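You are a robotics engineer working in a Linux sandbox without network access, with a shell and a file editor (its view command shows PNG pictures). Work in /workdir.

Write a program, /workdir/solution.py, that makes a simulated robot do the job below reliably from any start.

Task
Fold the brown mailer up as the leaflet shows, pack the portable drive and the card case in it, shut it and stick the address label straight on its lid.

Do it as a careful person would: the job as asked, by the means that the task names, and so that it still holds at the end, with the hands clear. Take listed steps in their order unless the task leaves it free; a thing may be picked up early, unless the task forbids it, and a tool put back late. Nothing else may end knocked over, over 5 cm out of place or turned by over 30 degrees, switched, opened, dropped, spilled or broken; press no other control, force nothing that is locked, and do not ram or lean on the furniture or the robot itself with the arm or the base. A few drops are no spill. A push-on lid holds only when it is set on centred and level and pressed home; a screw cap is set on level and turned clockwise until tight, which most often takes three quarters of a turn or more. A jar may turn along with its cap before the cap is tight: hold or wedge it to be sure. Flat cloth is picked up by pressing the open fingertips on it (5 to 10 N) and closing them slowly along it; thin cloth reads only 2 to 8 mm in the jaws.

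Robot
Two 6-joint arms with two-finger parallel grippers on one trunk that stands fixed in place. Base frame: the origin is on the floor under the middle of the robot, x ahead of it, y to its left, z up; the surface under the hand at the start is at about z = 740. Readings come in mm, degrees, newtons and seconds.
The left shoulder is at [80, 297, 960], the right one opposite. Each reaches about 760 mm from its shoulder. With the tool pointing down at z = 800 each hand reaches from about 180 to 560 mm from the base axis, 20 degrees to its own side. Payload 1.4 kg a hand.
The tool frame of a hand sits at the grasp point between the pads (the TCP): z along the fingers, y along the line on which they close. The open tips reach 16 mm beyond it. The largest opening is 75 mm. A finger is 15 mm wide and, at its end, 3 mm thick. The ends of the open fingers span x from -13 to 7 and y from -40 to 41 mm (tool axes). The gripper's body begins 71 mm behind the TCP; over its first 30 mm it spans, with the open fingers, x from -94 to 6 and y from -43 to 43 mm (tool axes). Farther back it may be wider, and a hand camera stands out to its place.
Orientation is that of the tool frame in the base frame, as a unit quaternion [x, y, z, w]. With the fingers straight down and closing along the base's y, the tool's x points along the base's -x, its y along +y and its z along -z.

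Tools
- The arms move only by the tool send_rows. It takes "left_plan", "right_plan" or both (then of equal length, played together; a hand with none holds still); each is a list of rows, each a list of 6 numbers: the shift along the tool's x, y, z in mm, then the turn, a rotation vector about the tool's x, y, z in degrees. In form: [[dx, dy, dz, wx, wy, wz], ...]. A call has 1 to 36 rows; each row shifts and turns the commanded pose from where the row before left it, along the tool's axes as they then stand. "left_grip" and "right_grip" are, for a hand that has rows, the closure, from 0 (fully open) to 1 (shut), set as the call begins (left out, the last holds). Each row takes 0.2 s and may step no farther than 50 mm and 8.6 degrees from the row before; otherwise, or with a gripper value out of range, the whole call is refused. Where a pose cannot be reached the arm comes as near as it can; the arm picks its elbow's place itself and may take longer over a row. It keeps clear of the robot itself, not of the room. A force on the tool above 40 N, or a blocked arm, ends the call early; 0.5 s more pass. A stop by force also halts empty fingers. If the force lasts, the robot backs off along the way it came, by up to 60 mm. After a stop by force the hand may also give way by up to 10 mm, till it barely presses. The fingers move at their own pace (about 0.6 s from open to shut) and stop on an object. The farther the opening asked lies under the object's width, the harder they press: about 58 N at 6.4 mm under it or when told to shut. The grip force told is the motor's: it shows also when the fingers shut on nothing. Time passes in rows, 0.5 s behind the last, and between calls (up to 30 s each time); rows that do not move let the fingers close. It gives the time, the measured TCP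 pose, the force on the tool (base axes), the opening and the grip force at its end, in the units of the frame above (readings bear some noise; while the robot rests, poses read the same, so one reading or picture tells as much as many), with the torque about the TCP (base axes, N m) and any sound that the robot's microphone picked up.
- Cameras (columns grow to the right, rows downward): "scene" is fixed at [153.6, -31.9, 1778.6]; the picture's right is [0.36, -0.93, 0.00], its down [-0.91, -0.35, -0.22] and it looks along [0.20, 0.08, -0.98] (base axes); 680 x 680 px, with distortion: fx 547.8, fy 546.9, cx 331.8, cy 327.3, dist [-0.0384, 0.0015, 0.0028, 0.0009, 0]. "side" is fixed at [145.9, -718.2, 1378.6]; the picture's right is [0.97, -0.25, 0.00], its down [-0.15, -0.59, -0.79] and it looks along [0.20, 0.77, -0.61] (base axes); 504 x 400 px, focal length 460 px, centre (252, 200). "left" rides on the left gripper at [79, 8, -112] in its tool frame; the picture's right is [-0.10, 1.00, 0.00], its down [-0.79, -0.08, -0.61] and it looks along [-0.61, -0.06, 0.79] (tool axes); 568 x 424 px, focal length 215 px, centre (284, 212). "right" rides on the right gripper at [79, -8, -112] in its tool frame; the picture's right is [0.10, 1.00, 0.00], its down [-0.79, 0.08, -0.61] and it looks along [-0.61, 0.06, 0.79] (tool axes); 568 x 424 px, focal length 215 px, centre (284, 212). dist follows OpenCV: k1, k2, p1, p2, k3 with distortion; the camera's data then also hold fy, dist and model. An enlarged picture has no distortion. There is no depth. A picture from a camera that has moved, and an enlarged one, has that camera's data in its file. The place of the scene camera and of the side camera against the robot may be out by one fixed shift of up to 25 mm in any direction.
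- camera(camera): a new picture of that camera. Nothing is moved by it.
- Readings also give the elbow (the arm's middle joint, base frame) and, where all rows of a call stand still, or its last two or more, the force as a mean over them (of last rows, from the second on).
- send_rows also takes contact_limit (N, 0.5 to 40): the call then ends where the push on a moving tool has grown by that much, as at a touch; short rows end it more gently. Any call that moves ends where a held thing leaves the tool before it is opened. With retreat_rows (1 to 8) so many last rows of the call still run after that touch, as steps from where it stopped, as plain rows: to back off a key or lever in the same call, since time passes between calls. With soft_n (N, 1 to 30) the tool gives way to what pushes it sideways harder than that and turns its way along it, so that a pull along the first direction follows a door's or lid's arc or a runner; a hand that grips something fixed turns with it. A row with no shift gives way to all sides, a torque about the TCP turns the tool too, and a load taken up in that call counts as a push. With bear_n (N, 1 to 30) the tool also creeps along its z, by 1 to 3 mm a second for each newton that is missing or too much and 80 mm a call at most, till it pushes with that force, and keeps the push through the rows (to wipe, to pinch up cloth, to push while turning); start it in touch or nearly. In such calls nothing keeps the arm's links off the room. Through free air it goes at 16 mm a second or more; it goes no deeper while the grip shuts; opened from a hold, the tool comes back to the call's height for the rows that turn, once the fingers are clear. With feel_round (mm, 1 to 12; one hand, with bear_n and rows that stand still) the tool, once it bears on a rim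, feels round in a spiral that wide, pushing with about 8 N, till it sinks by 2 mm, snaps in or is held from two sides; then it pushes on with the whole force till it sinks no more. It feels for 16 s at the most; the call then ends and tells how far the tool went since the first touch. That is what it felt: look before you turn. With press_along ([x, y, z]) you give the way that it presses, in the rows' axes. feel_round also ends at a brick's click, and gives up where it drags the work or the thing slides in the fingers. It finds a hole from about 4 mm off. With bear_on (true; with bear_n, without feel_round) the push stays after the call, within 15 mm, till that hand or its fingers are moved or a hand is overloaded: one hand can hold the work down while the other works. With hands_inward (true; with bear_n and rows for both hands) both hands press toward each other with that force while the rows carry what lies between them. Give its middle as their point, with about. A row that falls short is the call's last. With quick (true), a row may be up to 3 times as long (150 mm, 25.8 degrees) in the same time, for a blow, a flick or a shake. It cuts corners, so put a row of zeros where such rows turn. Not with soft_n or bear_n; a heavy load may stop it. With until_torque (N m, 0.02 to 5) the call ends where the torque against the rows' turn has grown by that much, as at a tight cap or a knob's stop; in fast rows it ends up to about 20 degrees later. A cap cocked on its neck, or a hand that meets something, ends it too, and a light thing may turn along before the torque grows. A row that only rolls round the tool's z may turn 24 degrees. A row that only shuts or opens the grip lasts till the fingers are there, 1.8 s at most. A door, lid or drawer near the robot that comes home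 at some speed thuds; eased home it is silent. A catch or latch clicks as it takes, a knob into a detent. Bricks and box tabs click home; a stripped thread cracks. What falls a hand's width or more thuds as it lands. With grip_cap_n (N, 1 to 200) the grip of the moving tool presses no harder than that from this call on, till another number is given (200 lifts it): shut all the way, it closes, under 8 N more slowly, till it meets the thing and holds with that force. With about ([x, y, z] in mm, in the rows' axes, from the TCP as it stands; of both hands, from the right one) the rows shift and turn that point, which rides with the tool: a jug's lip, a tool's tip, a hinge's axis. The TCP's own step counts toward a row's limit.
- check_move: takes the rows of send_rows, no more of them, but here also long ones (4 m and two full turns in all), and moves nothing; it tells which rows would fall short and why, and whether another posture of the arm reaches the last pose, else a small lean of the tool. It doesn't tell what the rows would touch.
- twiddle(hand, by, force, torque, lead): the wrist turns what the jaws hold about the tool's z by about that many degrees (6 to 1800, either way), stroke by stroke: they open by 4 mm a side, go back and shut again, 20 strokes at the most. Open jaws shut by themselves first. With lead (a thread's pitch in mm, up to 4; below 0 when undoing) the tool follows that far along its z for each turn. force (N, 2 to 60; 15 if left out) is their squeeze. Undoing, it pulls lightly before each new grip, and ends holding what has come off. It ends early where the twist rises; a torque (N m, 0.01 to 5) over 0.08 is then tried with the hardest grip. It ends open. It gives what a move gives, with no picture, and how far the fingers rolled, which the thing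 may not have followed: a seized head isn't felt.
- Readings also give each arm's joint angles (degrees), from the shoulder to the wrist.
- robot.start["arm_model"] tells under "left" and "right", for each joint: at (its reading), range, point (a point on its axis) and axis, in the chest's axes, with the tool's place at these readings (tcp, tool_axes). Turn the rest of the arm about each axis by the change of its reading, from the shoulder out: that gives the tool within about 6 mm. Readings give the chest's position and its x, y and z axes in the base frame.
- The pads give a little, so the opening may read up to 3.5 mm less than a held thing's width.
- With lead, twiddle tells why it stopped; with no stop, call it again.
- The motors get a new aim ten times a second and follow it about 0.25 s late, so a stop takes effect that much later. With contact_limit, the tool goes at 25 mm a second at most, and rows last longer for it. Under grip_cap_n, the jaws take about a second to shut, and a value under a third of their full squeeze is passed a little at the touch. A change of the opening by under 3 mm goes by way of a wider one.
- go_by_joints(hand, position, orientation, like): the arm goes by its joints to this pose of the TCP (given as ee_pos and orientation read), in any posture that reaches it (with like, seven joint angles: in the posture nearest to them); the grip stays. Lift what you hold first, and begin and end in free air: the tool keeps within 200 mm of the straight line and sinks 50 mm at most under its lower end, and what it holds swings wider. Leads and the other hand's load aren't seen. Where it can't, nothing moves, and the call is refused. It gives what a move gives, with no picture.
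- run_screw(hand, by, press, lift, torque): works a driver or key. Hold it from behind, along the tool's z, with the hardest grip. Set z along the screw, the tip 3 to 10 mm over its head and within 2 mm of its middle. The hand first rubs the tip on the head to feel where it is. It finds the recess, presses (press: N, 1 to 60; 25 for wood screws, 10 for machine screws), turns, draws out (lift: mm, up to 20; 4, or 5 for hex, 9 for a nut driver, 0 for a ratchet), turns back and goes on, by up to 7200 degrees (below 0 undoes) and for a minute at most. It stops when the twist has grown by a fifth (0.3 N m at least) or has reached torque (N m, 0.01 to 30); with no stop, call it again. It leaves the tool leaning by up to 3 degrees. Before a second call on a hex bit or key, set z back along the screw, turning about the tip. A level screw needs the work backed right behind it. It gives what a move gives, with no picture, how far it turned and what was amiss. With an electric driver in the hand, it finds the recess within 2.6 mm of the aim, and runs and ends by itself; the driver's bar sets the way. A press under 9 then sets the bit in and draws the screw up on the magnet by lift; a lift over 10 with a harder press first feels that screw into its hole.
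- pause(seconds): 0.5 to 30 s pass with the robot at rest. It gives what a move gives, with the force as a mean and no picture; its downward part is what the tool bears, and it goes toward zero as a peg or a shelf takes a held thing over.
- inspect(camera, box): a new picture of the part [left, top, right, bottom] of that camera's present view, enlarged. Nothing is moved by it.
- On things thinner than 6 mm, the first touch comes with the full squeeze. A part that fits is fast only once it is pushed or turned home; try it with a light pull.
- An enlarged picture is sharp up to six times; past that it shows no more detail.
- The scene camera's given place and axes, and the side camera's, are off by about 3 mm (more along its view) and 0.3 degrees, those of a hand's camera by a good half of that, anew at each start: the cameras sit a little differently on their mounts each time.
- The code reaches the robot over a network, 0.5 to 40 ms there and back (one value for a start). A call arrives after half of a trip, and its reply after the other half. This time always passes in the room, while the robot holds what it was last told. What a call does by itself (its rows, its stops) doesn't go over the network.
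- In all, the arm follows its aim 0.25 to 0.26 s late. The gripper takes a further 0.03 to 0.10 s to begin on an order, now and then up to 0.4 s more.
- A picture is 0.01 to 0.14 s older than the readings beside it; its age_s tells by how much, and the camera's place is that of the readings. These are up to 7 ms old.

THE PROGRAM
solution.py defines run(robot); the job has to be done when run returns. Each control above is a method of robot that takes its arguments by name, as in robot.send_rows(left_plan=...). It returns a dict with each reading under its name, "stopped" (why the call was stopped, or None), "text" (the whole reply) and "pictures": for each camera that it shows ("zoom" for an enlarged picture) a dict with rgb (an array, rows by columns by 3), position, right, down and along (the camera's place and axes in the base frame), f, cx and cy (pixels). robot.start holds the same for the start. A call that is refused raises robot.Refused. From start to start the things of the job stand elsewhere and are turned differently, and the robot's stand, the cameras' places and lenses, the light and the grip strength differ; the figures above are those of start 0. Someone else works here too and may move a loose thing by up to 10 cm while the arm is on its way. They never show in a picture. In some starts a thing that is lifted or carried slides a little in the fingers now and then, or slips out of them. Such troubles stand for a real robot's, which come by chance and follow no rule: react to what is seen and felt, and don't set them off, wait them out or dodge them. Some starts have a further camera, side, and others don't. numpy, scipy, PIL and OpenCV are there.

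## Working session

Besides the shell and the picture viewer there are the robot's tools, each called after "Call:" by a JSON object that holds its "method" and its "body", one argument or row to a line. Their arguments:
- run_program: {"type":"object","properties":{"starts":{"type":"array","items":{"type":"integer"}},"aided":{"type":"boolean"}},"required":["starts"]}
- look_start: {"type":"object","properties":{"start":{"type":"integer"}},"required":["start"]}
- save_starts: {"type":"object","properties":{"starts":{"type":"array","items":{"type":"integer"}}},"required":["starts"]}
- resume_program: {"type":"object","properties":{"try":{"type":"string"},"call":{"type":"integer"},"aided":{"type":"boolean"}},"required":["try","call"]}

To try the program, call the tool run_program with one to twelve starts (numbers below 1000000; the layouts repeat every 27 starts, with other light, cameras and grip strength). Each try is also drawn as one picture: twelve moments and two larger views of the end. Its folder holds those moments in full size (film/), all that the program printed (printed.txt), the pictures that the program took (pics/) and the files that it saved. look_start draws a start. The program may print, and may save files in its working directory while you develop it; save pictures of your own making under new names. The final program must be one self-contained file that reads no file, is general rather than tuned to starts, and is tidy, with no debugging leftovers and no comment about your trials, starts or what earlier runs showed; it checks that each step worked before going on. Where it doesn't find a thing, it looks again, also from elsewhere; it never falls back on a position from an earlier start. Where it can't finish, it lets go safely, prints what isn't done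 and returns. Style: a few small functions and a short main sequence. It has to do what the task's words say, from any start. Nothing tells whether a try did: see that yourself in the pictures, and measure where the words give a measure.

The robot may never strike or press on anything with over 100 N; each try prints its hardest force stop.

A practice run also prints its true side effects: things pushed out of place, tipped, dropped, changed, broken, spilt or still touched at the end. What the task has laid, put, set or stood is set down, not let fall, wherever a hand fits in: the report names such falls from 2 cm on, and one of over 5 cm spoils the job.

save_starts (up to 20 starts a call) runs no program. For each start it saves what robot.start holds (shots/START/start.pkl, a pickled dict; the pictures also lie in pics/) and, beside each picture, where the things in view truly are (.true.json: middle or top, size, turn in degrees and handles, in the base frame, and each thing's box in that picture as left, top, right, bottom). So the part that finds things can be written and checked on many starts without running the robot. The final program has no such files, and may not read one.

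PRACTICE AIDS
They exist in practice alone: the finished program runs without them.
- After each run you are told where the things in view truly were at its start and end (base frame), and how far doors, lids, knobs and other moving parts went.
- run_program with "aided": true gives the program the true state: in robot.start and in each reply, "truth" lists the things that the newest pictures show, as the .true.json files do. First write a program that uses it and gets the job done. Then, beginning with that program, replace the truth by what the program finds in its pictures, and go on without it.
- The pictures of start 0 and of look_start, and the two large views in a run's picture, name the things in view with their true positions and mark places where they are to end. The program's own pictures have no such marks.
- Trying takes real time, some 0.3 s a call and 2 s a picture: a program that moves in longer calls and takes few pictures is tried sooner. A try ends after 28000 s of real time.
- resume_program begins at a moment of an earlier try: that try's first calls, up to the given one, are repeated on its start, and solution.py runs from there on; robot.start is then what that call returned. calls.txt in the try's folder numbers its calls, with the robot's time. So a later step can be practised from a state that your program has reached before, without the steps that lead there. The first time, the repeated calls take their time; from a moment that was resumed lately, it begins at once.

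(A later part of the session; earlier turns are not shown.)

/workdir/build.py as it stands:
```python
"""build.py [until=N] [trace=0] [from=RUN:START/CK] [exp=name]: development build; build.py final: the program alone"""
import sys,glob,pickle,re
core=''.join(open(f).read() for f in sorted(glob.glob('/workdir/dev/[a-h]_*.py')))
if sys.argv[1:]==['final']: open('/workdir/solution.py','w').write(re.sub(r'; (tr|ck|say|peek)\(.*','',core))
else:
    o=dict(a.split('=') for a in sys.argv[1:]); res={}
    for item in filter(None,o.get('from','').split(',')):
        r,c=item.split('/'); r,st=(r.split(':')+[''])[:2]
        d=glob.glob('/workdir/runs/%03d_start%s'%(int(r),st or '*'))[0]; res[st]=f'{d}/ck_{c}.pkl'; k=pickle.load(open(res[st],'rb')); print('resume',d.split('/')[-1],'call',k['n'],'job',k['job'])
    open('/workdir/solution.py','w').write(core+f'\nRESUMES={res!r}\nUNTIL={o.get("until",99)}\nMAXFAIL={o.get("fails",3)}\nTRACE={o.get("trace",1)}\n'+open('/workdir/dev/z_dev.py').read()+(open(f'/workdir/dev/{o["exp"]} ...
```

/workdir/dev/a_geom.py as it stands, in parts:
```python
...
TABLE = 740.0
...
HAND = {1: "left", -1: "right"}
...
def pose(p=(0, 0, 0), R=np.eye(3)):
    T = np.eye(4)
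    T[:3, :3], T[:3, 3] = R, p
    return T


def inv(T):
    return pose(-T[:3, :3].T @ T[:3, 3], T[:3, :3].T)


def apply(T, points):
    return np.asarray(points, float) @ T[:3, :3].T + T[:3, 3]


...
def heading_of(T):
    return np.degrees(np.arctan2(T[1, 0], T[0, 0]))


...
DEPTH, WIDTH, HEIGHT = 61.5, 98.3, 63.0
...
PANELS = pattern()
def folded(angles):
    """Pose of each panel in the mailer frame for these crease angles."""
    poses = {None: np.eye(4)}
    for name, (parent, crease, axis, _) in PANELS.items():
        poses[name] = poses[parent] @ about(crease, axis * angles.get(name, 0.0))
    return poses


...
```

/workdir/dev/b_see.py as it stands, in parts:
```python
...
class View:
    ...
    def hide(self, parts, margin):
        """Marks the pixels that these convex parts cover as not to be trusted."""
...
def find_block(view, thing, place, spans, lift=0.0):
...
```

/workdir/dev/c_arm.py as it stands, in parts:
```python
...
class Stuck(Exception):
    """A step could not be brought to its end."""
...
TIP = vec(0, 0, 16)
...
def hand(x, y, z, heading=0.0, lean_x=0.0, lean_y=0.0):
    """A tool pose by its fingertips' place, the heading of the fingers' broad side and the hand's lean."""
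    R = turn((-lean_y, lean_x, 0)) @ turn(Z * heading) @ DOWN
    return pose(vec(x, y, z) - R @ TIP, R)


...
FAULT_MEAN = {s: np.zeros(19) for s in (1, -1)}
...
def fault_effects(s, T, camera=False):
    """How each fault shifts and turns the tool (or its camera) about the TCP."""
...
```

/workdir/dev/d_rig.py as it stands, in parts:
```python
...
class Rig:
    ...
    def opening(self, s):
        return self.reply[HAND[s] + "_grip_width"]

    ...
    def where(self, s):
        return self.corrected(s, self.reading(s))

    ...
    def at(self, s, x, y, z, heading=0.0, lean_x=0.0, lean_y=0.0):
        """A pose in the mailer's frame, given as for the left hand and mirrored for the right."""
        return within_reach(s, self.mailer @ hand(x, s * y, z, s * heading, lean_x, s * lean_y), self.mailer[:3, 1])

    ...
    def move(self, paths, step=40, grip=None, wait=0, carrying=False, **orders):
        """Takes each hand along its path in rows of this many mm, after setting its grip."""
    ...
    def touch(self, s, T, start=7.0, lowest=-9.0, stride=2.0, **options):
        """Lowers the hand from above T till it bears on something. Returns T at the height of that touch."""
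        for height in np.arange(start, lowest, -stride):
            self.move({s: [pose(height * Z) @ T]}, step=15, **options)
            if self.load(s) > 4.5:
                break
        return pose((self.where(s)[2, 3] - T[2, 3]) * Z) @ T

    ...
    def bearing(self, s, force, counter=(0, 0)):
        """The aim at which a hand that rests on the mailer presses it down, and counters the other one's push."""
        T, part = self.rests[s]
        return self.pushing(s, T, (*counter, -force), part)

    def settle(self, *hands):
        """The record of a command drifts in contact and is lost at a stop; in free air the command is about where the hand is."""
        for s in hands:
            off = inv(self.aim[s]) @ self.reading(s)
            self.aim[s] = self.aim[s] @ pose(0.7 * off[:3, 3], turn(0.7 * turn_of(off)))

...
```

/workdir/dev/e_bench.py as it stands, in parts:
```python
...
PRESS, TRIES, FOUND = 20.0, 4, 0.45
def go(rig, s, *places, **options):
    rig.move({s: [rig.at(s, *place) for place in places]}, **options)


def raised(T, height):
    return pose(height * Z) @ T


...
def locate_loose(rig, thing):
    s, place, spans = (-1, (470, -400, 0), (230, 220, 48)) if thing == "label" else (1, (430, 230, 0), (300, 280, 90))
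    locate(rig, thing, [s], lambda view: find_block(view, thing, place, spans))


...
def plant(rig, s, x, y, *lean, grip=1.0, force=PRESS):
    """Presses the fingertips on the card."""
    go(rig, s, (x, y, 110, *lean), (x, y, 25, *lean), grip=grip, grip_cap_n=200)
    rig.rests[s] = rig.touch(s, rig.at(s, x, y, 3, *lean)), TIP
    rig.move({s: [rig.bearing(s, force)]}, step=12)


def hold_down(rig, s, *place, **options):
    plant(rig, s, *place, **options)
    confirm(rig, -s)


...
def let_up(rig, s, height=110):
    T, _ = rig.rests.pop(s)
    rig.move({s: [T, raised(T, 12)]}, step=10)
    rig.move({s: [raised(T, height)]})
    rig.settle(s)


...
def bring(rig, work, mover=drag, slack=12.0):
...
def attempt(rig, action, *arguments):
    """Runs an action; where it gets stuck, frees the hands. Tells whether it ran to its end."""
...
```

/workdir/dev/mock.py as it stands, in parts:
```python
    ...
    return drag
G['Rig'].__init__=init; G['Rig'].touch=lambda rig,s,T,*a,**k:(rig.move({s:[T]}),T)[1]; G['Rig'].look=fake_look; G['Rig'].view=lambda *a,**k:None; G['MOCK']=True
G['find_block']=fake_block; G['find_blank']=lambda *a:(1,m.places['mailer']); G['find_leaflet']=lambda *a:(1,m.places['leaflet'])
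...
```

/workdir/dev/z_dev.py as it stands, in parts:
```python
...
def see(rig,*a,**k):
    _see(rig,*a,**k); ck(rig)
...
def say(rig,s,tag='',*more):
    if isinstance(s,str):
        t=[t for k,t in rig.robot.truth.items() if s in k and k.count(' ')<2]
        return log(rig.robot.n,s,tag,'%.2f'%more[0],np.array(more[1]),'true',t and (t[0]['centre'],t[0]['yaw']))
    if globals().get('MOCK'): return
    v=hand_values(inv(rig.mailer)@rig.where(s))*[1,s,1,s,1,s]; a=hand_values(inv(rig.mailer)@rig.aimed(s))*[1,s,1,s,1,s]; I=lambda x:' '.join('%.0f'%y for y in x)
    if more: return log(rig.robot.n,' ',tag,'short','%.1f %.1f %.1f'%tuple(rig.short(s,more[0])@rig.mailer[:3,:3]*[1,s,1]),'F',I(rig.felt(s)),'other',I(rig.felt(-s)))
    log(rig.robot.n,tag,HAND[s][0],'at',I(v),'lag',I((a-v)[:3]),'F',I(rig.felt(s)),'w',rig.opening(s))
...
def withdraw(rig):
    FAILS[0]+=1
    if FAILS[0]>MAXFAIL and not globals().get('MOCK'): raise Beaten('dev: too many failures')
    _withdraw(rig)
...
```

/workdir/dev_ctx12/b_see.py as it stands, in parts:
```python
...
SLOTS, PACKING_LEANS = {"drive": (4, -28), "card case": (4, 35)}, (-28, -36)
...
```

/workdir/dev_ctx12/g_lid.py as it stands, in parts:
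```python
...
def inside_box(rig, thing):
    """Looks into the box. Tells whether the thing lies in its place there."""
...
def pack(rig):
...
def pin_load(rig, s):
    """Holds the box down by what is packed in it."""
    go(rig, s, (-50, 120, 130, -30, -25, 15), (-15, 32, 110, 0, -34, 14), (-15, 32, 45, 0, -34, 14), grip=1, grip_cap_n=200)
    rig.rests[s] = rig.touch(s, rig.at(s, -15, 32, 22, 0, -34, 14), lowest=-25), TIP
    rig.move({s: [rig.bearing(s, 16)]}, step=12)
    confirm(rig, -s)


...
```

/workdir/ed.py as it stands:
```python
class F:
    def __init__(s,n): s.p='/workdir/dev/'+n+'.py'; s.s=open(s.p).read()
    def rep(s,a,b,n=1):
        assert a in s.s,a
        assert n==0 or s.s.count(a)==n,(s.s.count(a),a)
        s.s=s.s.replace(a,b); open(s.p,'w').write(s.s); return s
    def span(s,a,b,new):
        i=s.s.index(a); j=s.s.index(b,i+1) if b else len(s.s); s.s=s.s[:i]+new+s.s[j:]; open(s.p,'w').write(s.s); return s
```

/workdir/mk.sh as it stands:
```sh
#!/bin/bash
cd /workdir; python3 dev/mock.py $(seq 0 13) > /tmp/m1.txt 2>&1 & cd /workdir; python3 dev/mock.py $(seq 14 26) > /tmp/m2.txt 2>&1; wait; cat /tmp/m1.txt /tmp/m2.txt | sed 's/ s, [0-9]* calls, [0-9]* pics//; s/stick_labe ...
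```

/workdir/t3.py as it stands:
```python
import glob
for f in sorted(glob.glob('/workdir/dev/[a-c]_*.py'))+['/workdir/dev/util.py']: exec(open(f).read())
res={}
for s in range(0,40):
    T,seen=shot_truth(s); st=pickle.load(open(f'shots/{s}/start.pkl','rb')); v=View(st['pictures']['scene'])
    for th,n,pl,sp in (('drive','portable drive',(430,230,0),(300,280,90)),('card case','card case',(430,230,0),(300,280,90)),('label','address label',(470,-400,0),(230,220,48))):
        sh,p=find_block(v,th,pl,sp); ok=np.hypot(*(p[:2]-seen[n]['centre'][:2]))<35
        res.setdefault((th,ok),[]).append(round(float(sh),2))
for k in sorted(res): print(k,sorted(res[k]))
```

```bash
cd /workdir; cat > /tmp/e1.py <<'EOF'
from ed import F
c=F('c_arm')
c.rep('''FAULT_MEAN = {s: np.zeros(19) for s in (1, -1)}
FAULT_SIGMA = np.r_[1, 1, 1, 2, 1.2, 1.5, 0.3, 0.3, 1, 0.5, 0.5, 7, 3, 3, 0.6, 0.8, 1.5, 1.5, 1.5]
''','''FAULT_SIGMA = np.r_[1, 1, 1, 4, 2.5, 2.2, 0.3, 0.3, 1, 0.6, 0.5, 18, 5, 4, 0.6, 0.8, 1.8, 1.8, 1.8]
''')
c.rep('''def nudged(T, change, centre):''','''def fault_prior(s):
    """The faults' covariance: in the middle of its range an arm reads its tool's place nearly true."""
    cov, E = np.diag(FAULT_SIGMA ** 2), fault_effects(s, hand(370, 220 * s, TABLE + 130))[:3]
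    return cov - cov @ E.T @ np.linalg.inv(E @ cov @ E.T + 9 * np.eye(3)) @ E @ cov


def nudged(T, change, centre):''')
d=F('d_rig')
d.rep('''        self.mean = np.r_[FAULT_MEAN[1], FAULT_MEAN[-1], np.zeros(9)]
        self.cov = np.diag(np.r_[FAULT_SIGMA, FAULT_SIGMA, 12, 12, 12, 0.3, 0.3, 0.3, 30, 30, 10] ** 2)
''','''        self.cov = block_diag(fault_prior(1), fault_prior(-1), np.diag([12, 12, 12, 0.3, 0.3, 0.3, 30, 30, 10]) ** 2)
        self.mean = np.zeros(len(self.cov))
''')
e=F('e_bench')
e.rep("PRESS, TRIES, FOUND = 20.0, 4, 0.45","PRESS, TRIES, FOUND = 20.0, 4, 0.5")
e.rep("hand(max(x, 350) + u, y + s * v, TABLE + z,","hand(max(x, 350) + u, s * max(s * y + v, -60), TABLE + z,")
e.rep('''ROOM = {"flat": ((310, 155), (75, 270)), "walls": ((85, 262),), "right side": ((125, 345), (105, 392)),
        "lid": ((215, 175),), "label": ((70, 190),)}''','''ROOM = {"flat": ((310, 155), (75, 270)), "walls": ((85, 262),), "right side": ((125, 345), (105, 392)),
        "packing": ((215, 175),), "lid": ((215, 175),), "label": ((70, 190),)}''')
e.rep('''         "lid": min(400, far - 238), "label": 490}[work]''','''         "packing": np.clip(far - 238, 368, 400), "lid": min(400, far - 238), "label": 490}[work]''')
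e.span("def withdraw(rig):","def attempt",'''def withdraw(rig):
    """Lets go of the card and takes the hands back the way their fingers point, then up; or else straight up."""
    for s in sorted(HAND, key=lambda s: s in rig.rests):
        rig.rests.pop(s, None)
        for back in (60, 0, 0):
            with suppress(Stuck):
                if apply(rig.where(s), TIP)[2] < TABLE + 250 and rig.opening(s) < 60:
                    rig.move({s: [rig.where(s)]}, grip=1 - (rig.opening(s) + 12) / 75, grip_cap_n=200, wait=3)
                T = rig.where(s) @ pose((0, 0, -back))
                rig.move({s: [T, raised(T, max(TABLE + 130 - apply(T, TIP)[2], 0))]}, step=15)
                rig.settle(s)
                break


''')
e.rep("{1: (-5, 0, 0, -30, 0)}","{1: PIN}")
e.rep("READY = (-20, 230, 130, -25, -8, 28)","READY = (-20, 230, 130, -25, -8, 28)\nPIN = (-13, 32, -95, -19, 12)")
F('a_geom').rep("import re\n","import re\nfrom contextlib import suppress\n")
EOF
python3 /tmp/e1.py; cat dev/design.py; cat /tmp/t3.py
```

```text
import glob
for f in sorted(glob.glob('/workdir/dev/[a-h]_*.py'))+['/workdir/dev/util.py']: exec(open(f).read())
from scipy.spatial import ConvexHull
def surface(part,sp):
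    H=ConvexHull(part+np.random.default_rng(0).normal(0,1e-3,part.shape)); out=[]
    for a,b,c in part[H.simplices]:
        n=int(max(np.linalg.norm(a-b),np.linalg.norm(a-c),np.linalg.norm(b-c))/sp)+1
        out+=[a+(b-a)*i/n+(c-a)*j/n for i in range(n+1) for j in range(n+1-i)]
    out=np.array(out); _,k=np.unique((out/sp).round(),axis=0,return_index=True); return out[k]
_c={}
def hand_cloud(s,w):
    if (s,w) not in _c:
        T=hand(400,0,800); P=[apply(inv(T),p) for p in arm_parts(s,T,w)[:8]]
        _c[s,w]=np.vstack([surface(p,sp) for p,sp in zip(P,(4,9,4,9,12,16,10,9))])
    return _c[s,w]
_L=[(i,surface(p,14)) for i,p in LINKS[1:]]
def link_cloud(s,T):
    F=joint_frames(s,T); return np.vstack([apply(F[i],c) for i,c in _L])
FIELD={}
for n,p in PANELS.items():
    m=np.ones((900,900),np.uint8); cv2.fillPoly(m,[(p[3][:,:2]+400).round().astype(np.int32)],0); FIELD[n]=cv2.distanceTransform(m,cv2.DIST_L2,5)
def panel_dist(P,angles,names=None):
    poses=folded(angles); out={}
    for n in names or PANELS:
        q=apply(inv(poses[n]),P); i=np.clip(q[...,:2]+400.5,0,899).astype(int)
        out[n]=np.hypot(FIELD[n][i[...,1],i[...,0]],q[...,2]-HALF)-HALF
    return out
def clearance(s,T,B,angles,w=0,tip=20):
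    """clearances of the hand (tool pose T, world) apart from its last `tip` mm"""
    C=hand_cloud(s,w); C=C[C[:,2]<16-tip]; P=apply(T,C); Q=apply(inv(B),P)
    d={k:v.min() for k,v in panel_dist(Q,angles).items()}; d['table']=Q[:,2].min()
    L=apply(inv(B),link_cloud(s,T)); k,v=min(((k,v.min()) for k,v in panel_dist(L,angles).items()),key=lambda kv:kv[1]); d['arm:'+nm(k)]=v
    d['slab']=np.linalg.norm(np.maximum(P-[150,400,897],0),axis=1).min()
    return d
def render(B,angles,hands,eye,look,f=700,size=(480,400),extra=()):
    z=unit(vec(*look)-eye); x=unit(np.cross(z,Z)); R=np.stack([x,np.cross(z,x),z],1); Ci=inv(B@pose(eye,R))
    W,H=size; im=np.full((H,W,3),235,np.uint8); zb=np.full((H,W),1e9); tris=[]
    poses=folded(angles)
    for n,p in PANELS.items(): tris.append((apply(B@poses[n],p[3]),(60,130,190)))
    parts=[(p,(90,90,90) if s>0 else (130,90,70)) for s,T,w in hands for p in arm_parts(s,T,w)]+[(p,(60,60,200)) for p in extra]
    for p,col in parts:
        for t in p[ConvexHull(p+np.random.default_rng(0).normal(0,1e-3,p.shape)).simplices]: tris.append((t,col))
    yy,xx=np.mgrid[:H,:W]; ray=np.stack([(xx-W/2)/f,(yy-H/2)/f,xx*0+1],-1)
    for t,col in tris:
        q=apply(Ci,t)
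        if q[:,2].min()<30: continue
        n=unit(np.cross(q,np.roll(q,-1,0)).sum(0)); px=(q[:,:2]/q[:,2:]*f+[W/2,H/2]).astype(np.int32)
        m=np.zeros((H,W),np.uint8); cv2.fillPoly(m,[px],1)
        if len(t)>3: cv2.polylines(m,[px],True,2)
        k=m>0; d=(n@q[0])/(ray[k]@n+1e-9); d=np.clip(d,q[:,2].min(),q[:,2].max()); ok=d<zb[k]; idx=tuple(a[ok] for a in np.nonzero(k))
        zb[idx]=d[ok]; im[idx]=np.clip(np.array(col)*(0.6+0.7*abs(n@unit(vec(.3,.6,.7))))*np.where(m[idx]==2,0.4,1)[:,None],0,255)
    return im
def search_way(s,B,way,w=0,tip=20,alist=range(-150,91,15),leanmax=60,want=12,prefer=None,other=None,ignore=()):
    """way: list of (tip xyz, angles); Viterbi over orientations"""
    O=np.array([(a,lx,ly) for a in alist for lx in range(-60,61,10) for ly in range(-60,61,10) if np.hypot(lx,ly)<=leanmax],float)
    R=np.array([hand(0,0,0,s*a,lx,s*ly) for a,lx,ly in O]); C=hand_cloud(s,w); C=C[C[:,2]<16-tip][::3]; costs=[]
    for k,(p,ang) in enumerate(way):
        T=R.copy(); T[:,:3,3]+=vec(*p)*[1,s,1]; room=joint_room(s,B@T); ok=room>3
        Q=C@T[ok,:3,:3].transpose(0,2,1)+T[ok,None,:3,3]
        d=np.min([v.min(1) for n,v in panel_dist(Q,ang).items() if n not in ignore]+[Q[...,2].min(1)],0)
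        Lq=np.array([apply(inv(B),link_cloud(s,t)[::7]) for t in B@T[ok]]); d=np.minimum(d,np.min([v.min(1) for v in panel_dist(Lq,ang).values()],0)-6)
        P=apply(B,Q); d=np.minimum(d,np.linalg.norm(np.maximum(P-[150,400,897],0),axis=2).min(1)-10)
        if other is not None:
            from scipy.spatial import cKDTree
            d=np.minimum(d,cKDTree(other).query(P[:,::3],distance_upper_bound=40)[0].min(1)-10)
        c=np.full(len(O),1e4); c[ok]=np.maximum(want-d,0)**2*2+np.maximum(15-room[ok],0)**2*.5+np.hypot(O[ok,1],O[ok,2])*.05+(d<0)*200
        if prefer: c+=prefer(k,O)
        costs.append(c)
    D=((O[:,None]-O[None])**2).sum(2)*0.01; tot=costs[0]; back=[]
    for c in costs[1:]: M=tot[None]+D; back.append(M.argmin(1)); tot=c+M.min(1)
    i=[tot.argmin()]
    for b in back[::-1]: i.append(b[i[-1]])
    res=[np.r_[p,O[j]] for (p,_),j in zip(way,i[::-1])]
    show(s,B,res,[a for _,a in way],w,tip); return res
def mh(s,v): return hand(*(np.array(v,float)*[1,s,1,s,1,s]))
def nm(k): return k if isinstance(k,str) else ''.join(w[0] for w in k[0].split())+('L' if k[1]>0 else 'R')
def show(s,B,vals,angs,w=0,tip=20):
    for v,ang in zip(vals,angs):
        T=B@mh(s,v); d=clearance(s,T,B,ang,w,tip); k=sorted(d,key=d.get)[:3]
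        print(np.round(v).astype(int),'room %.0f'%joint_room(s,[T])[0],joints_for(s,T[None])[0].round().astype(int),' '.join('%s %.0f'%(nm(n),d[n]) for n in k))
from scipy.spatial import cKDTree
def body(s,T,w=0): return np.vstack([apply(T,hand_cloud(s,w)[::2]),link_cloud(s,T)[::2]])
def best_pins(s,B,work,angs,places,heads=(-120,-90,-60,-30,0,30,60),lxs=(-30,-15,0,15),lys=(0,15,30,45),w=0,n=8,ww=0):
    """pins for hand s against the other hand's poses (world)"""
    tree=cKDTree(np.vstack([body(-s,T,ww) for T in work])); out=[]
    for p,a,lx,ly in product(places,heads,lxs,lys):
        T=B@mh(s,(*p,a,lx,ly)); r=room(s,[T])[0]
        if r<8: continue
        c=min((min(clearance(s,T,B,ang,w,tip=35).items(),key=lambda kv:kv[1])[::-1] for ang in angs),key=lambda c:c[0])
        if c[0]<globals().get("LEAST",8): continue
        d=tree.query(body(s,T,w),distance_upper_bound=80)[0].min()
        out.append((round(min(d,c[0]*1.5,80)),round(min(d,80)),round(c[0]),nm(c[1]),round(r),p,a,lx,ly))
    for o in sorted(out,reverse=True)[:n]: print(o)
__name__='x'; exec(open('/workdir/dev/refit.py').read())
d=open('/workdir/dev/design.py').read(); exec(d[d.index('from scipy.spatial import ConvexHull'):])
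box={'front':84,'back':85,'lid':0,'flap':57}
for s in (1,-1): box.update({('outer',s):90,('top',s):85,('inner',s):95,('front ear',s):90,('back ear',s):90})
A={**box,('wing',1):102,('wing',-1):0}; A2={**box,('wing',1):102,('wing',-1):102}
for x in (339,400):
    B=on_table(x,-25,0); print(x)
    show(1,B,[(-15,32,20,0,-34,14),(-15,32,110,0,-34,14),(-50,120,130,-30,-25,15)],[A]*3,tip=30)
    for v in ((-15,32,20,-90,-15,10),(-15,32,20,-90,-20,10),(-15,32,20,-90,-20,0),(-15,32,20,-90,-20,20),(-18,32,20,-75,-22,15),(-15,32,20,-100,-18,15),(-15,32,110,-90,-20,10),(-5,0,3,-90,-12,10),(-15,0,3,-90,-12,0),(-15,20,3,-90,-15,10)):
        show(1,B,[v],[A2],tip=30)
```

```bash
cd /workdir; cat > /tmp/e1.py <<'EOF'
from ed import F
g=F('g_lid')
g.span("def pin_load(rig, s):","def bend_flap",'''def pin_load(rig, s):
    """Holds the box down by what is packed in it."""
    go(rig, s, BY_BOX)
    hold_down(rig, s, *PIN, height=20, force=16)


def leave_load(rig, s):
    let_up(rig, s)
    go(rig, s, BY_BOX)


''')
g.rep("LID_END = 244.6\n","LID_END = 244.6\nBY_BOX = (-45, 130, 130, -70, -18, 15)\n")
g.span("def inside_box","def put_in",'''def inside_box(rig, thing):
    """Looks into the box. Tells whether the thing lies there."""
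    slot = rig.mailer @ pose((*SLOTS[thing], 0))
    for lean in (-15, -28):
        go(rig, 1, (-25, SLOTS[thing][1], 105, 0, lean, 0), grip=0)
        view = rig.view(1)
        view.hide([apply(rig.mailer @ folded(rig.angles)["front"], PANELS["front"][3])], 2)
        share, place = find_block(view, thing, (*slot[:2, 3], heading_of(slot)), (30, 50, 24), 2.5); say(rig, thing, 'in box', share, place)
        if share > FOUND:
            return True
    see(rig)
    locate_loose(rig, thing)
    return np.all(np.abs(apply(inv(rig.mailer), (*rig.places[thing][:2], 0))[:2]) < (DEPTH - 15, WIDTH - 20))


''')
g.span("def pack(rig):","    see(rig)\n\n\n# ---",'''def pack(rig):
    bring(rig, "packing")
    for thing in SLOTS:
        for _ in range(TRIES):
            attempt(rig, put_in, thing)
            if inside_box(rig, thing):
                break
        else:
            raise Stuck(f"the {thing} cannot be put in")
''')
e=F('e_bench')
e.span("def plant(","def hold_down",'''def plant(rig, s, x, y, *lean, height=3, grip=1.0, force=PRESS):
    """Presses the fingertips on the card, or on what lies on it up to this height."""
    go(rig, s, (x, y, 110, *lean), (x, y, height + 22, *lean), grip=grip, grip_cap_n=200)
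    rig.rests[s] = rig.touch(s, rig.at(s, x, y, height, *lean), lowest=-6 - height), TIP
    rig.move({s: [rig.bearing(s, force)]}, step=12)


''')
e.rep('''        plant(rig, s, *spot, force=9)
''','''        plant(rig, s, *spot, height=3 + 17 * rig.packed, force=9)
''')
F('d_rig').rep("self.clicks, self.rests, self.places = 0, {}, {}","self.clicks, self.packed, self.rests, self.places = 0, False, {}, {}")
g.rep('''            raise Stuck(f"the {thing} cannot be put in")
''','''            raise Stuck(f"the {thing} cannot be put in")
    rig.packed = True
''')
EOF
python3 /tmp/e1.py; sed -n 1,50p dev/g_lid.py; sed -i "s/G\['Rig'\].view=lambda \*a,\*\*k:None/G['Rig'].view=lambda *a,**k:type('V',(),{'hide':lambda *a:0})()/" dev/mock.py; python3 build.py fails=5; ./mk.sh | grep -v "blank1@0.1" | grep -B1 -v "^start"
```

```text
# ---------------------------------------------------------------- packing

def inside_box(rig, thing):
    """Looks into the box. Tells whether the thing lies there."""
    slot = rig.mailer @ pose((*SLOTS[thing], 0))
    for lean in (-15, -28):
        go(rig, 1, (-25, SLOTS[thing][1], 105, 0, lean, 0), grip=0)
        view = rig.view(1)
        view.hide([apply(rig.mailer @ folded(rig.angles)["front"], PANELS["front"][3])], 2)
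        share, place = find_block(view, thing, (*slot[:2, 3], heading_of(slot)), (30, 50, 24), 2.5); say(rig, thing, 'in box', share, place)
        if share > FOUND:
            return True
    see(rig)
    locate_loose(rig, thing)
    return np.all(np.abs(apply(inv(rig.mailer), (*rig.places[thing][:2], 0))[:2]) < (DEPTH - 15, WIDTH - 20))


def put_in(rig, thing):
    goal = rig.mailer @ pose((*SLOTS[thing], 0))

    def way_in(end):
        shifts = ((-44, 230 - SLOTS[thing][1], 35), (-35, 175 - SLOTS[thing][1], 85), (-15, 0, 85), (-8, 0, 55), (0, 0, 22))
        return [pose(rig.mailer[:3, :3] @ shift) @ end for shift in shifts]

    go(rig, 1, (-40, 230, 130, 0, -28, 0))
    if not way_for([rig.places[thing]], PACKING_LEANS):
        set_aside(rig, thing)
    carry(rig, thing, (*goal[:2, 3], heading_of(goal)), PACKING_LEANS, way_in)


def pack(rig):
    bring(rig, "packing")
    for thing in SLOTS:
        for _ in range(TRIES):
            attempt(rig, put_in, thing)
            if inside_box(rig, thing):
                break
        else:
            raise Stuck(f"the {thing} cannot be put in")
    rig.packed = True
    see(rig)


# ---------------------------------------------------------------- the lid

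LID_END = 244.6
BY_BOX = (-45, 130, 130, -70, -18, 15)

start 0: 1101 ['d 570,285 c25', 'c 560,365 c25', 'c 560,365 c25'] [[307, -25, 0], [408, 40, 0], [400, 170, 0], [408, 40, 0], [381, -25, 0]]
    fold_lid/bend_flap: hands 3; 
start 1: 1055 ['d 670,280 c29'] [[385, -30, 0], [408, -25, 0], [400, 78, 0], [408, -25, 0]]
    fold_lid/bend_flap: hands 3; 
start 2: 1067 ['d 570,403 c18'] [[394, 39, 0], [408, 47, 0], [400, 180, 0], [408, 47, 0], [400, -25, 0]]
    fold_lid/bend_flap: hands 3; 
start 3: 1065 ['d 570,206 c25', 'c 670,256 c21'] [[385, -100, 0], [408, -25, 0], [400, 33, 0], [408, -25, 0]]
    fold_lid/bend_flap: hands 3; 
--
start 5: 1073 ['c 560,202 c25', 'd 660,262 c24'] [[328, -100, 0], [408, -25, 0], [400, 21, 0], [408, -25, 0]]
    fold_lid/bend_flap: hands 3; 
start 6: 1080 ['c 560,259 c25', 'd 560,329 c14'] [[310, -51, 0], [408, -25, 0], [400, 80, 0], [408, -25, 0], [384, -25, 0]]
    fold_lid/bend_flap: hands 3; 
start 7: 1080 ['c 560,253 c25', 'd 560,323 c14'] [[283, -57, 0], [390, -25, 0], [390, 49, 0], [390, -25, 0], [368, -25, 0]]
    fold_lid/bend_flap: hands 2; 
start 8: 1071 ['c 560,322 c25', 'd 670,262 c29'] [[394, -48, 0], [408, -25, 0], [400, 33, 0], [408, -25, 0]]
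    fold_lid/bend_flap: hands 3
start 9: 1070 ['d 570,408 c25'] [[385, 26, 0], [408, 30, 0], [400, 160, 0], [408, 30, 0], [400, -25, 0]]
    fold_lid/bend_flap: hands 3; 
start 10: 1064 ['c 560,278 c25', 'd 570,358 c24'] [[385, -25, 0], [408, -25, 0], [400, 57, 0], [408, -25, 0]]
    fold_lid/bend_flap: hands 3; 
--
start 12: 1038 ['c 560,217 c25', 'd 670,217 c29'] [[400, -93, 0], [408, -25, 0]]
    fold_lid/bend_flap: hands 3; 
start 13: 1069 ['d 570,208 c25', 'c 670,268 c24'] [[376, -100, 0], [408, -25, 0], [400, 12, 0], [408, -25, 0]]
    fold_lid/bend_flap: hands 3; 
start 14: 1036 ['c 580,247 c27', 'd 670,207 c11'] [[439, -93, 0], [408, -25, 0]]
    fold_lid/bend_flap: hands 3; 
start 15: 1047 ['d 570,285 c25', 'c 560,355 c22'] [[408, -25, 0], [400, 77, 0], [408, -25, 0]]
    fold_lid/bend_flap: hands 3; 
start 16: 1081 ['d 610,309 c30', 'c 560,379 c22'] [[385, -3, 0], [408, 54, 0], [400, 184, 0], [408, 54, 0], [400, -25, 0]]
    fold_lid/bend_flap: hands 3; 
--
start 19: 1082 ['d 570,277 c25', 'c 670,337 c24'] [[370, -33, 0], [408, -8, 0], [400, 122, 0], [408, -8, 0], [400, -25, 0]]
    fold_lid/bend_flap: hands 3; 
start 20: 1052 ['d 570,268 c12'] [[445, -25, 0], [408, -25, 0], [400, 70, 0], [408, -25, 0]]
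    fold_lid/bend_flap: hands 3; 
start 21: 1057 ['d 670,267 c22'] [[385, -63, 0], [408, -25, 0], [400, 74, 0], [408, -25, 0]]
    fold_lid/bend_flap: hands 3; 
start 22: 1064 ['c 560,226 c25', 'd 660,186 c19', 'd 660,186 c19'] [[322, -84, 0], [408, -25, 0], [396, -25, 0]]
    blank1@0.4: leaflet 6; blank1@0.5: leaflet 6; blank1@0.6: leaflet 6; blank1@0.7: leaflet 6; fold_lid/bend_flap: hands 3; 
start 23: 1071 ['c 560,226 c25', 'd 670,226 c30'] [[379, -85, 0], [408, -25, 0], [400, 41, 0], [408, -25, 0]]
    fold_lid/bend_flap: hands 3; 
start 24: 1056 ['c 560,210 c25', 'd 600,140 c18'] [[292, -100, 0], [399, -25, 0], [368, -25, 0]]
    fold_lid/bend_flap: hands 2
start 25: 1070 ['c 560,211 c25', 'd 660,271 c24'] [[331, -99, 0], [408, -25, 0], [400, 0, 0], [408, -25, 0]]
    fold_lid/bend_flap: hands 3; 
start 26: 1084 ['c 560,220 c25', 'd 660,280 c22', 'd 660,280 c22'] [[325, -90, 0], [408, -25, 0], [400, 48, 0], [408, -25, 0]]
    fold_lid/bend_flap: hands 3; 
```

```bash
cd /workdir; cat > /tmp/e1.py <<'EOF'
from ed import F
g=F('g_lid')
g.rep("BY_BOX = (-45, 130, 130, -70, -18, 15)","BY_BOX = (-50, 125, 130, -45, -22, 15)")
g.rep("hold_down(rig, s, *PIN, height=20, force=16)","hold_down(rig, s, *PINS[s], height=20, force=16)")
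e=F('e_bench')
e.rep("PIN = (-13, 32, -95, -19, 12)","PINS = {1: (-13, 32, -95, -19, 12), -1: (-15, 32, 0, -34, 14)}")
e.rep("{1: PIN}","{1: PINS[1]}")
EOF
python3 /tmp/e1.py; python3 build.py fails=5; ./mk.sh | grep -v "blank1@0.1" | grep -B1 -v "^start"
```

```text
start 22: 1066 ['c 560,226 c25', 'd 660,186 c19', 'd 660,186 c19'] [[322, -84, 0], [408, -25, 0], [396, -25, 0]]
    blank1@0.4: leaflet 6; blank1@0.5: leaflet 6; blank1@0.6: leaflet 6; blank1@0.7: leaflet 6; 
```

Call:
{"method": "run_program", "body": {
  "starts": [12,3,25,17,0,7,14,19,24,6],
  "aided": true
}}

```text
start 12: the program ran to its end; ended at 1102 s after 763 calls; force stops 0; side effects: none; picture: runs/082_start12/film.png
truly, at the start (base frame, mm): brown mailer middle [381.0, -165.0, 741.0], turned -65.0 degrees; portable drive middle [399.0, 198.0, 749.0], turned -52.0 degrees; brown mailer inside top [384.0, -163.0, 743.0], turned -65.0 degrees; card case middle [540.0, 107.0, 748.0], turned -118.0 degrees; address label middle [569.0, -391.0, 815.0], turned -92.0 degrees; brown mailer front wall middle [297.0, -204.0, 741.0], turned to 0.0 degrees (shut 90.0, open 0.0); brown mailer right front ear middle [350.0, -315.0, 741.0], turned to -0.0 degrees (shut 90.0, open 0.0); brown mailer right outer wall middle [436.0, -282.0, 741.0], turned to 0.0 degrees (shut 90.0, open 0.0); brown mailer left inner wall middle [296.0, 15.0, 741.0], turned to 0.0 degrees (shut 90.0, open 0.0); brown mailer left front ear middle [246.0, -93.0, 741.0], turned to -0.0 degrees (shut 90.0, open 0.0); brown mailer left wall top middle [311.0, -16.0, 741.0], turned to 0.0 degrees (shut 90.0, open 0.0); brown mailer right wall top middle [451.0, -314.0, 741.0], turned to 0.0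 degrees (shut 90.0, open 0.0); brown mailer back wall middle [465.0, -125.0, 741.0], turned to -0.0 degrees (shut 90.0, open 0.0); brown mailer left outer wall middle [325.0, -47.0, 741.0], turned to 0.0 degrees (shut 90.0, open 0.0); brown mailer right back ear middle [516.0, -237.0, 741.0], turned to 0.0 degrees (shut 90.0, open 0.0); brown mailer right inner wall middle [465.0, -345.0, 741.0], turned to 0.0 degrees (shut 90.0, open 0.0)
truly, at the end (base frame, mm): brown mailer middle [411.0, -18.0, 741.0], turned -94.0 degrees; portable drive middle [422.0, -48.0, 752.0], turned -4.0 degrees; brown mailer inside top [415.0, -18.0, 743.0], turned -94.0 degrees; card case middle [418.0, 15.0, 751.0], turned 174.0 degrees; address label middle [569.0, -391.0, 815.0], turned -92.0 degrees; brown mailer right lid wing middle [476.0, -134.0, 865.0], turned to 0.1 degrees (shut 90.0, open 0.0); brown mailer left wall top middle [418.0, 77.0, 805.0], turned to 86.3 degrees (shut 90.0, open 0.0); brown mailer right wall top middle [403.0, -113.0, 805.0], turned to 83.9 degrees (shut 90.0, open 0.0); brown mailer left lid wing middle [492.0, 86.0, 865.0], turned to 3.5 degrees (shut 90.0, open 0.0); brown mailer left front ear middle [381.0, 80.0, 774.0], turned to 89.5 degrees (shut 90.0, open 0.0); brown mailer left outer wall middle [418.0, 80.0, 773.0], turned to 89.5 degrees (shut 90.0, open 0.0); brown mailer right outer wall middle [403.0, -116.0, 773.0], turned to 89.5 degrees (shut 90.0, open 0.0); brown mailer left inner wall middle [418.0, 73.0, 774.0], turned to 93.0 degrees (shut 90.0, open 0.0); brown mailer right front ear middle [366.0, -110.0, 774.0], turned to 89.5 degrees (shut 90.0, open 0.0); brown mailer right inner wall middle [404.0, -109.0, 774.0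], turned to 95.4 degrees (shut 90.0, open 0.0); brown mailer right back ear middle [440.0, -116.0, 774.0], turned to 89.5 degrees (shut 90.0, open 0.0)
truly, parts that move: brown mailer front wall turns from 90 (shut) to 0 (open) degrees: 0 at the start, 0 to 144.5 on the way, 84.2 at the end; brown mailer right front ear turns from 90 (shut) to 0 (open) degrees: -0 at the start, -22.6 to 138.3 on the way, 89.5 at the end; brown mailer right outer wall turns from 90 (shut) to 0 (open) degrees: 0 at the start, -0.2 to 91.2 on the way, 89.5 at the end; brown mailer left inner wall turns from 90 (shut) to 0 (open) degrees: 0 at the start, -0.1 to 136.3 on the way, 93 at the end; brown mailer left front ear turns from 90 (shut) to 0 (open) degrees: -0 at the start, -22.6 to 138.8 on the way, 89.5 at the end; brown mailer left wall top turns from 90 (shut) to 0 (open) degrees: 0 at the start, -0.1 to 87.3 on the way, 86.3 at the end; brown mailer right wall top turns from 90 (shut) to 0 (open) degrees: 0 at the start, -0.3 to 84.6 on the way, 83.9 at the end; brown mailer back wall turns from 90 (shut) to 0 (open) degrees: -0 at the start, -0.1 to 99.4 on the way, 84.3 at the end
bend_flap: row 13 steps farther than a row can; nothing moved
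bend_flap: row 13 steps farther than a row can; nothing moved
bend_flap: row 13 steps farther than a row can; nothing moved
bend_flap: row 13 steps farther than a row can; nothing moved
Not done: folding the lid's flap and wings a crease of the mailer, flap, springs back call 759 real 1072

start 3: the program ran to its end; ended at 455 s after 431 calls; force stops 0; side effects: none; picture: runs/082_start3/film.png
truly, at the start (base frame, mm): brown mailer middle [403.0, -113.0, 741.0], turned -104.0 degrees; portable drive middle [542.0, 182.0, 749.0], turned 175.0 degrees; brown mailer inside top [407.0, -114.0, 743.0], turned -104.0 degrees; card case middle [433.0, 234.0, 748.0], turned 1.0 degrees; address label middle [520.0, -426.0, 815.0], turned -100.0 degrees; brown mailer right front ear middle [285.0, -211.0, 741.0], turned to -0.0 degrees (shut 90.0, open 0.0); brown mailer right outer wall middle [372.0, -239.0, 741.0], turned to 0.0 degrees (shut 90.0, open 0.0); brown mailer right wall top middle [364.0, -273.0, 741.0], turned to 0.0 degrees (shut 90.0, open 0.0); brown mailer right inner wall middle [356.0, -307.0, 741.0], turned to 0.0 degrees (shut 90.0, open 0.0); brown mailer front wall middle [313.0, -91.0, 741.0], turned to 0.0 degrees (shut 90.0, open 0.0); brown mailer right back ear middle [463.0, -254.0, 741.0], turned to 0.0 degrees (shut 90.0, open 0.0); brown mailer back wall middle [493.0, -135.0, 741.0], turned to -0.0 degrees (shut 90.0, open 0.0); brown mailer right lid wing middle [557.0, -264.0, 741.0], turned to 0.0 degrees (shut 90.0, open 0.0); brown mailer left front ear middle [342.0, 27.0, 741.0], turned to -0.0 degrees (shut 90.0, open 0.0); brown mailer left outer wall middle [433.0, 13.0, 741.0], turned to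 0.0 degrees (shut 90.0, open 0.0); brown mailer lid middle [582.0, -156.0, 741.0], turned to -0.0 degrees (shut 90.0, open 0.0)
truly, at the end (base frame, mm): brown mailer middle [396.0, -100.0, 742.0], turned -92.0 degrees; portable drive middle [572.0, 212.0, 749.0], turned -180.0 degrees; brown mailer inside top [400.0, -100.0, 743.0], turned -92.0 degrees; card case middle [562.0, 280.0, 748.0], turned 1.0 degrees; address label middle [520.0, -426.0, 815.0], turned -100.0 degrees; brown mailer right inner wall middle [387.0, -299.0, 742.0], turned to -0.0 degrees (shut 90.0, open 0.0); brown mailer left inner wall middle [404.0, 99.0, 742.0], turned to -0.0 degrees (shut 90.0, open 0.0); brown mailer right wall top middle [389.0, -264.0, 742.0], turned to 0.2 degrees (shut 90.0, open 0.0); brown mailer left wall top middle [403.0, 65.0, 742.0], turned to 0.2 degrees (shut 90.0, open 0.0); brown mailer right outer wall middle [390.0, -230.0, 742.0], turned to 0.0 degrees (shut 90.0, open 0.0); brown mailer left outer wall middle [401.0, 30.0, 742.0], turned to -0.0 degrees (shut 90.0, open 0.0); brown mailer left front ear middle [309.0, 26.0, 742.0], turned to -0.0 degrees (shut 90.0, open 0.0); brown mailer right front ear middle [299.0, -218.0, 742.0], turned to 0.0 degrees (shut 90.0, open 0.0); brown mailer right back ear middle [482.0, -226.0, 742.0], turned to 0.1 degrees (shut 90.0, open 0.0); brown mailer left back ear middle [493.0, 19.0, 742.0], turned to 0.1 degrees (shut 90.0, open 0.0); label feeder middle [557.0, -433.0, 777.0], turned -100.0 degrees
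truly, parts that move: brown mailer right front ear turns from 90 (shut) to 0 (open) degrees: -0 at the start, -0 to -0 on the way, 0 at the end; brown mailer right outer wall turns from 90 (shut) to 0 (open) degrees: 0 at the start, 0 to 0 on the way, 0 at the end; brown mailer right wall top turns from 90 (shut) to 0 (open) degrees: 0 at the start, 0 to 0.3 on the way, 0.2 at the end; brown mailer right inner wall turns from 90 (shut) to 0 (open) degrees: 0 at the start, 0 to 0 on the way, -0 at the end; brown mailer front wall turns from 90 (shut) to 0 (open) degrees: 0 at the start, 0 to 0 on the way, 0 at the end; brown mailer right back ear turns from 90 (shut) to 0 (open) degrees: 0 at the start, 0 to 0.1 on the way, 0.1 at the end; brown mailer back wall turns from 90 (shut) to 0 (open) degrees: -0 at the start, -0 to -0 on the way, -0 at the end; brown mailer right lid wing turns from 90 (shut) to 0 (open) degrees: 0 at the start, 0 to 0.2 on the way, 0.2 at the end
Not done: raising the front and back walls a crease of the mailer, ('wing', 1), springs back call 431 real 423

start 25: the program ran to its end; ended at 1420 s after 969 calls; force stops 0; side effects: none; picture: runs/082_start25/film.png
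truly, at the start (base frame, mm): brown mailer middle [283.0, -102.0, 741.0], turned -69.0 degrees; portable drive middle [305.0, 259.0, 749.0], turned -114.0 degrees; brown mailer inside top [287.0, -100.0, 743.0], turned -69.0 degrees; card case middle [430.0, 191.0, 748.0], turned -58.0 degrees; address label middle [393.0, -465.0, 815.0], turned -115.0 degrees; brown mailer right outer wall middle [330.0, -223.0, 741.0], turned to 0.0 degrees (shut 90.0, open 0.0); brown mailer right wall top middle [342.0, -255.0, 741.0], turned to 0.0 degrees (shut 90.0, open 0.0); brown mailer right back ear middle [412.0, -183.0, 741.0], turned to 0.0 degrees (shut 90.0, open 0.0); brown mailer right inner wall middle [354.0, -288.0, 741.0], turned to 0.0 degrees (shut 90.0, open 0.0); brown mailer right front ear middle [241.0, -249.0, 741.0], turned to -0.0 degrees (shut 90.0, open 0.0); brown mailer left wall top middle [224.0, 52.0, 741.0], turned to 0.0 degrees (shut 90.0, open 0.0); brown mailer left inner wall middle [211.0, 84.0, 741.0], turned to 0.0 degrees (shut 90.0, open 0.0); brown mailer left outer wall middle [236.0, 20.0, 741.0], turned to 0.0 degrees (shut 90.0, open 0.0); brown mailer back wall middle [370.0, -68.0, 741.0], turned to -0.0 degrees (shut 90.0, open 0.0); brown mailer left back ear middle [325.0, 46.0, 741.0], turned to 0.0 degrees (shut 90.0, open 0.0); brown mailer front wall middle [196.0, -135.0, 741.0], turned to 0.0 degrees (shut 90.0, open 0.0)
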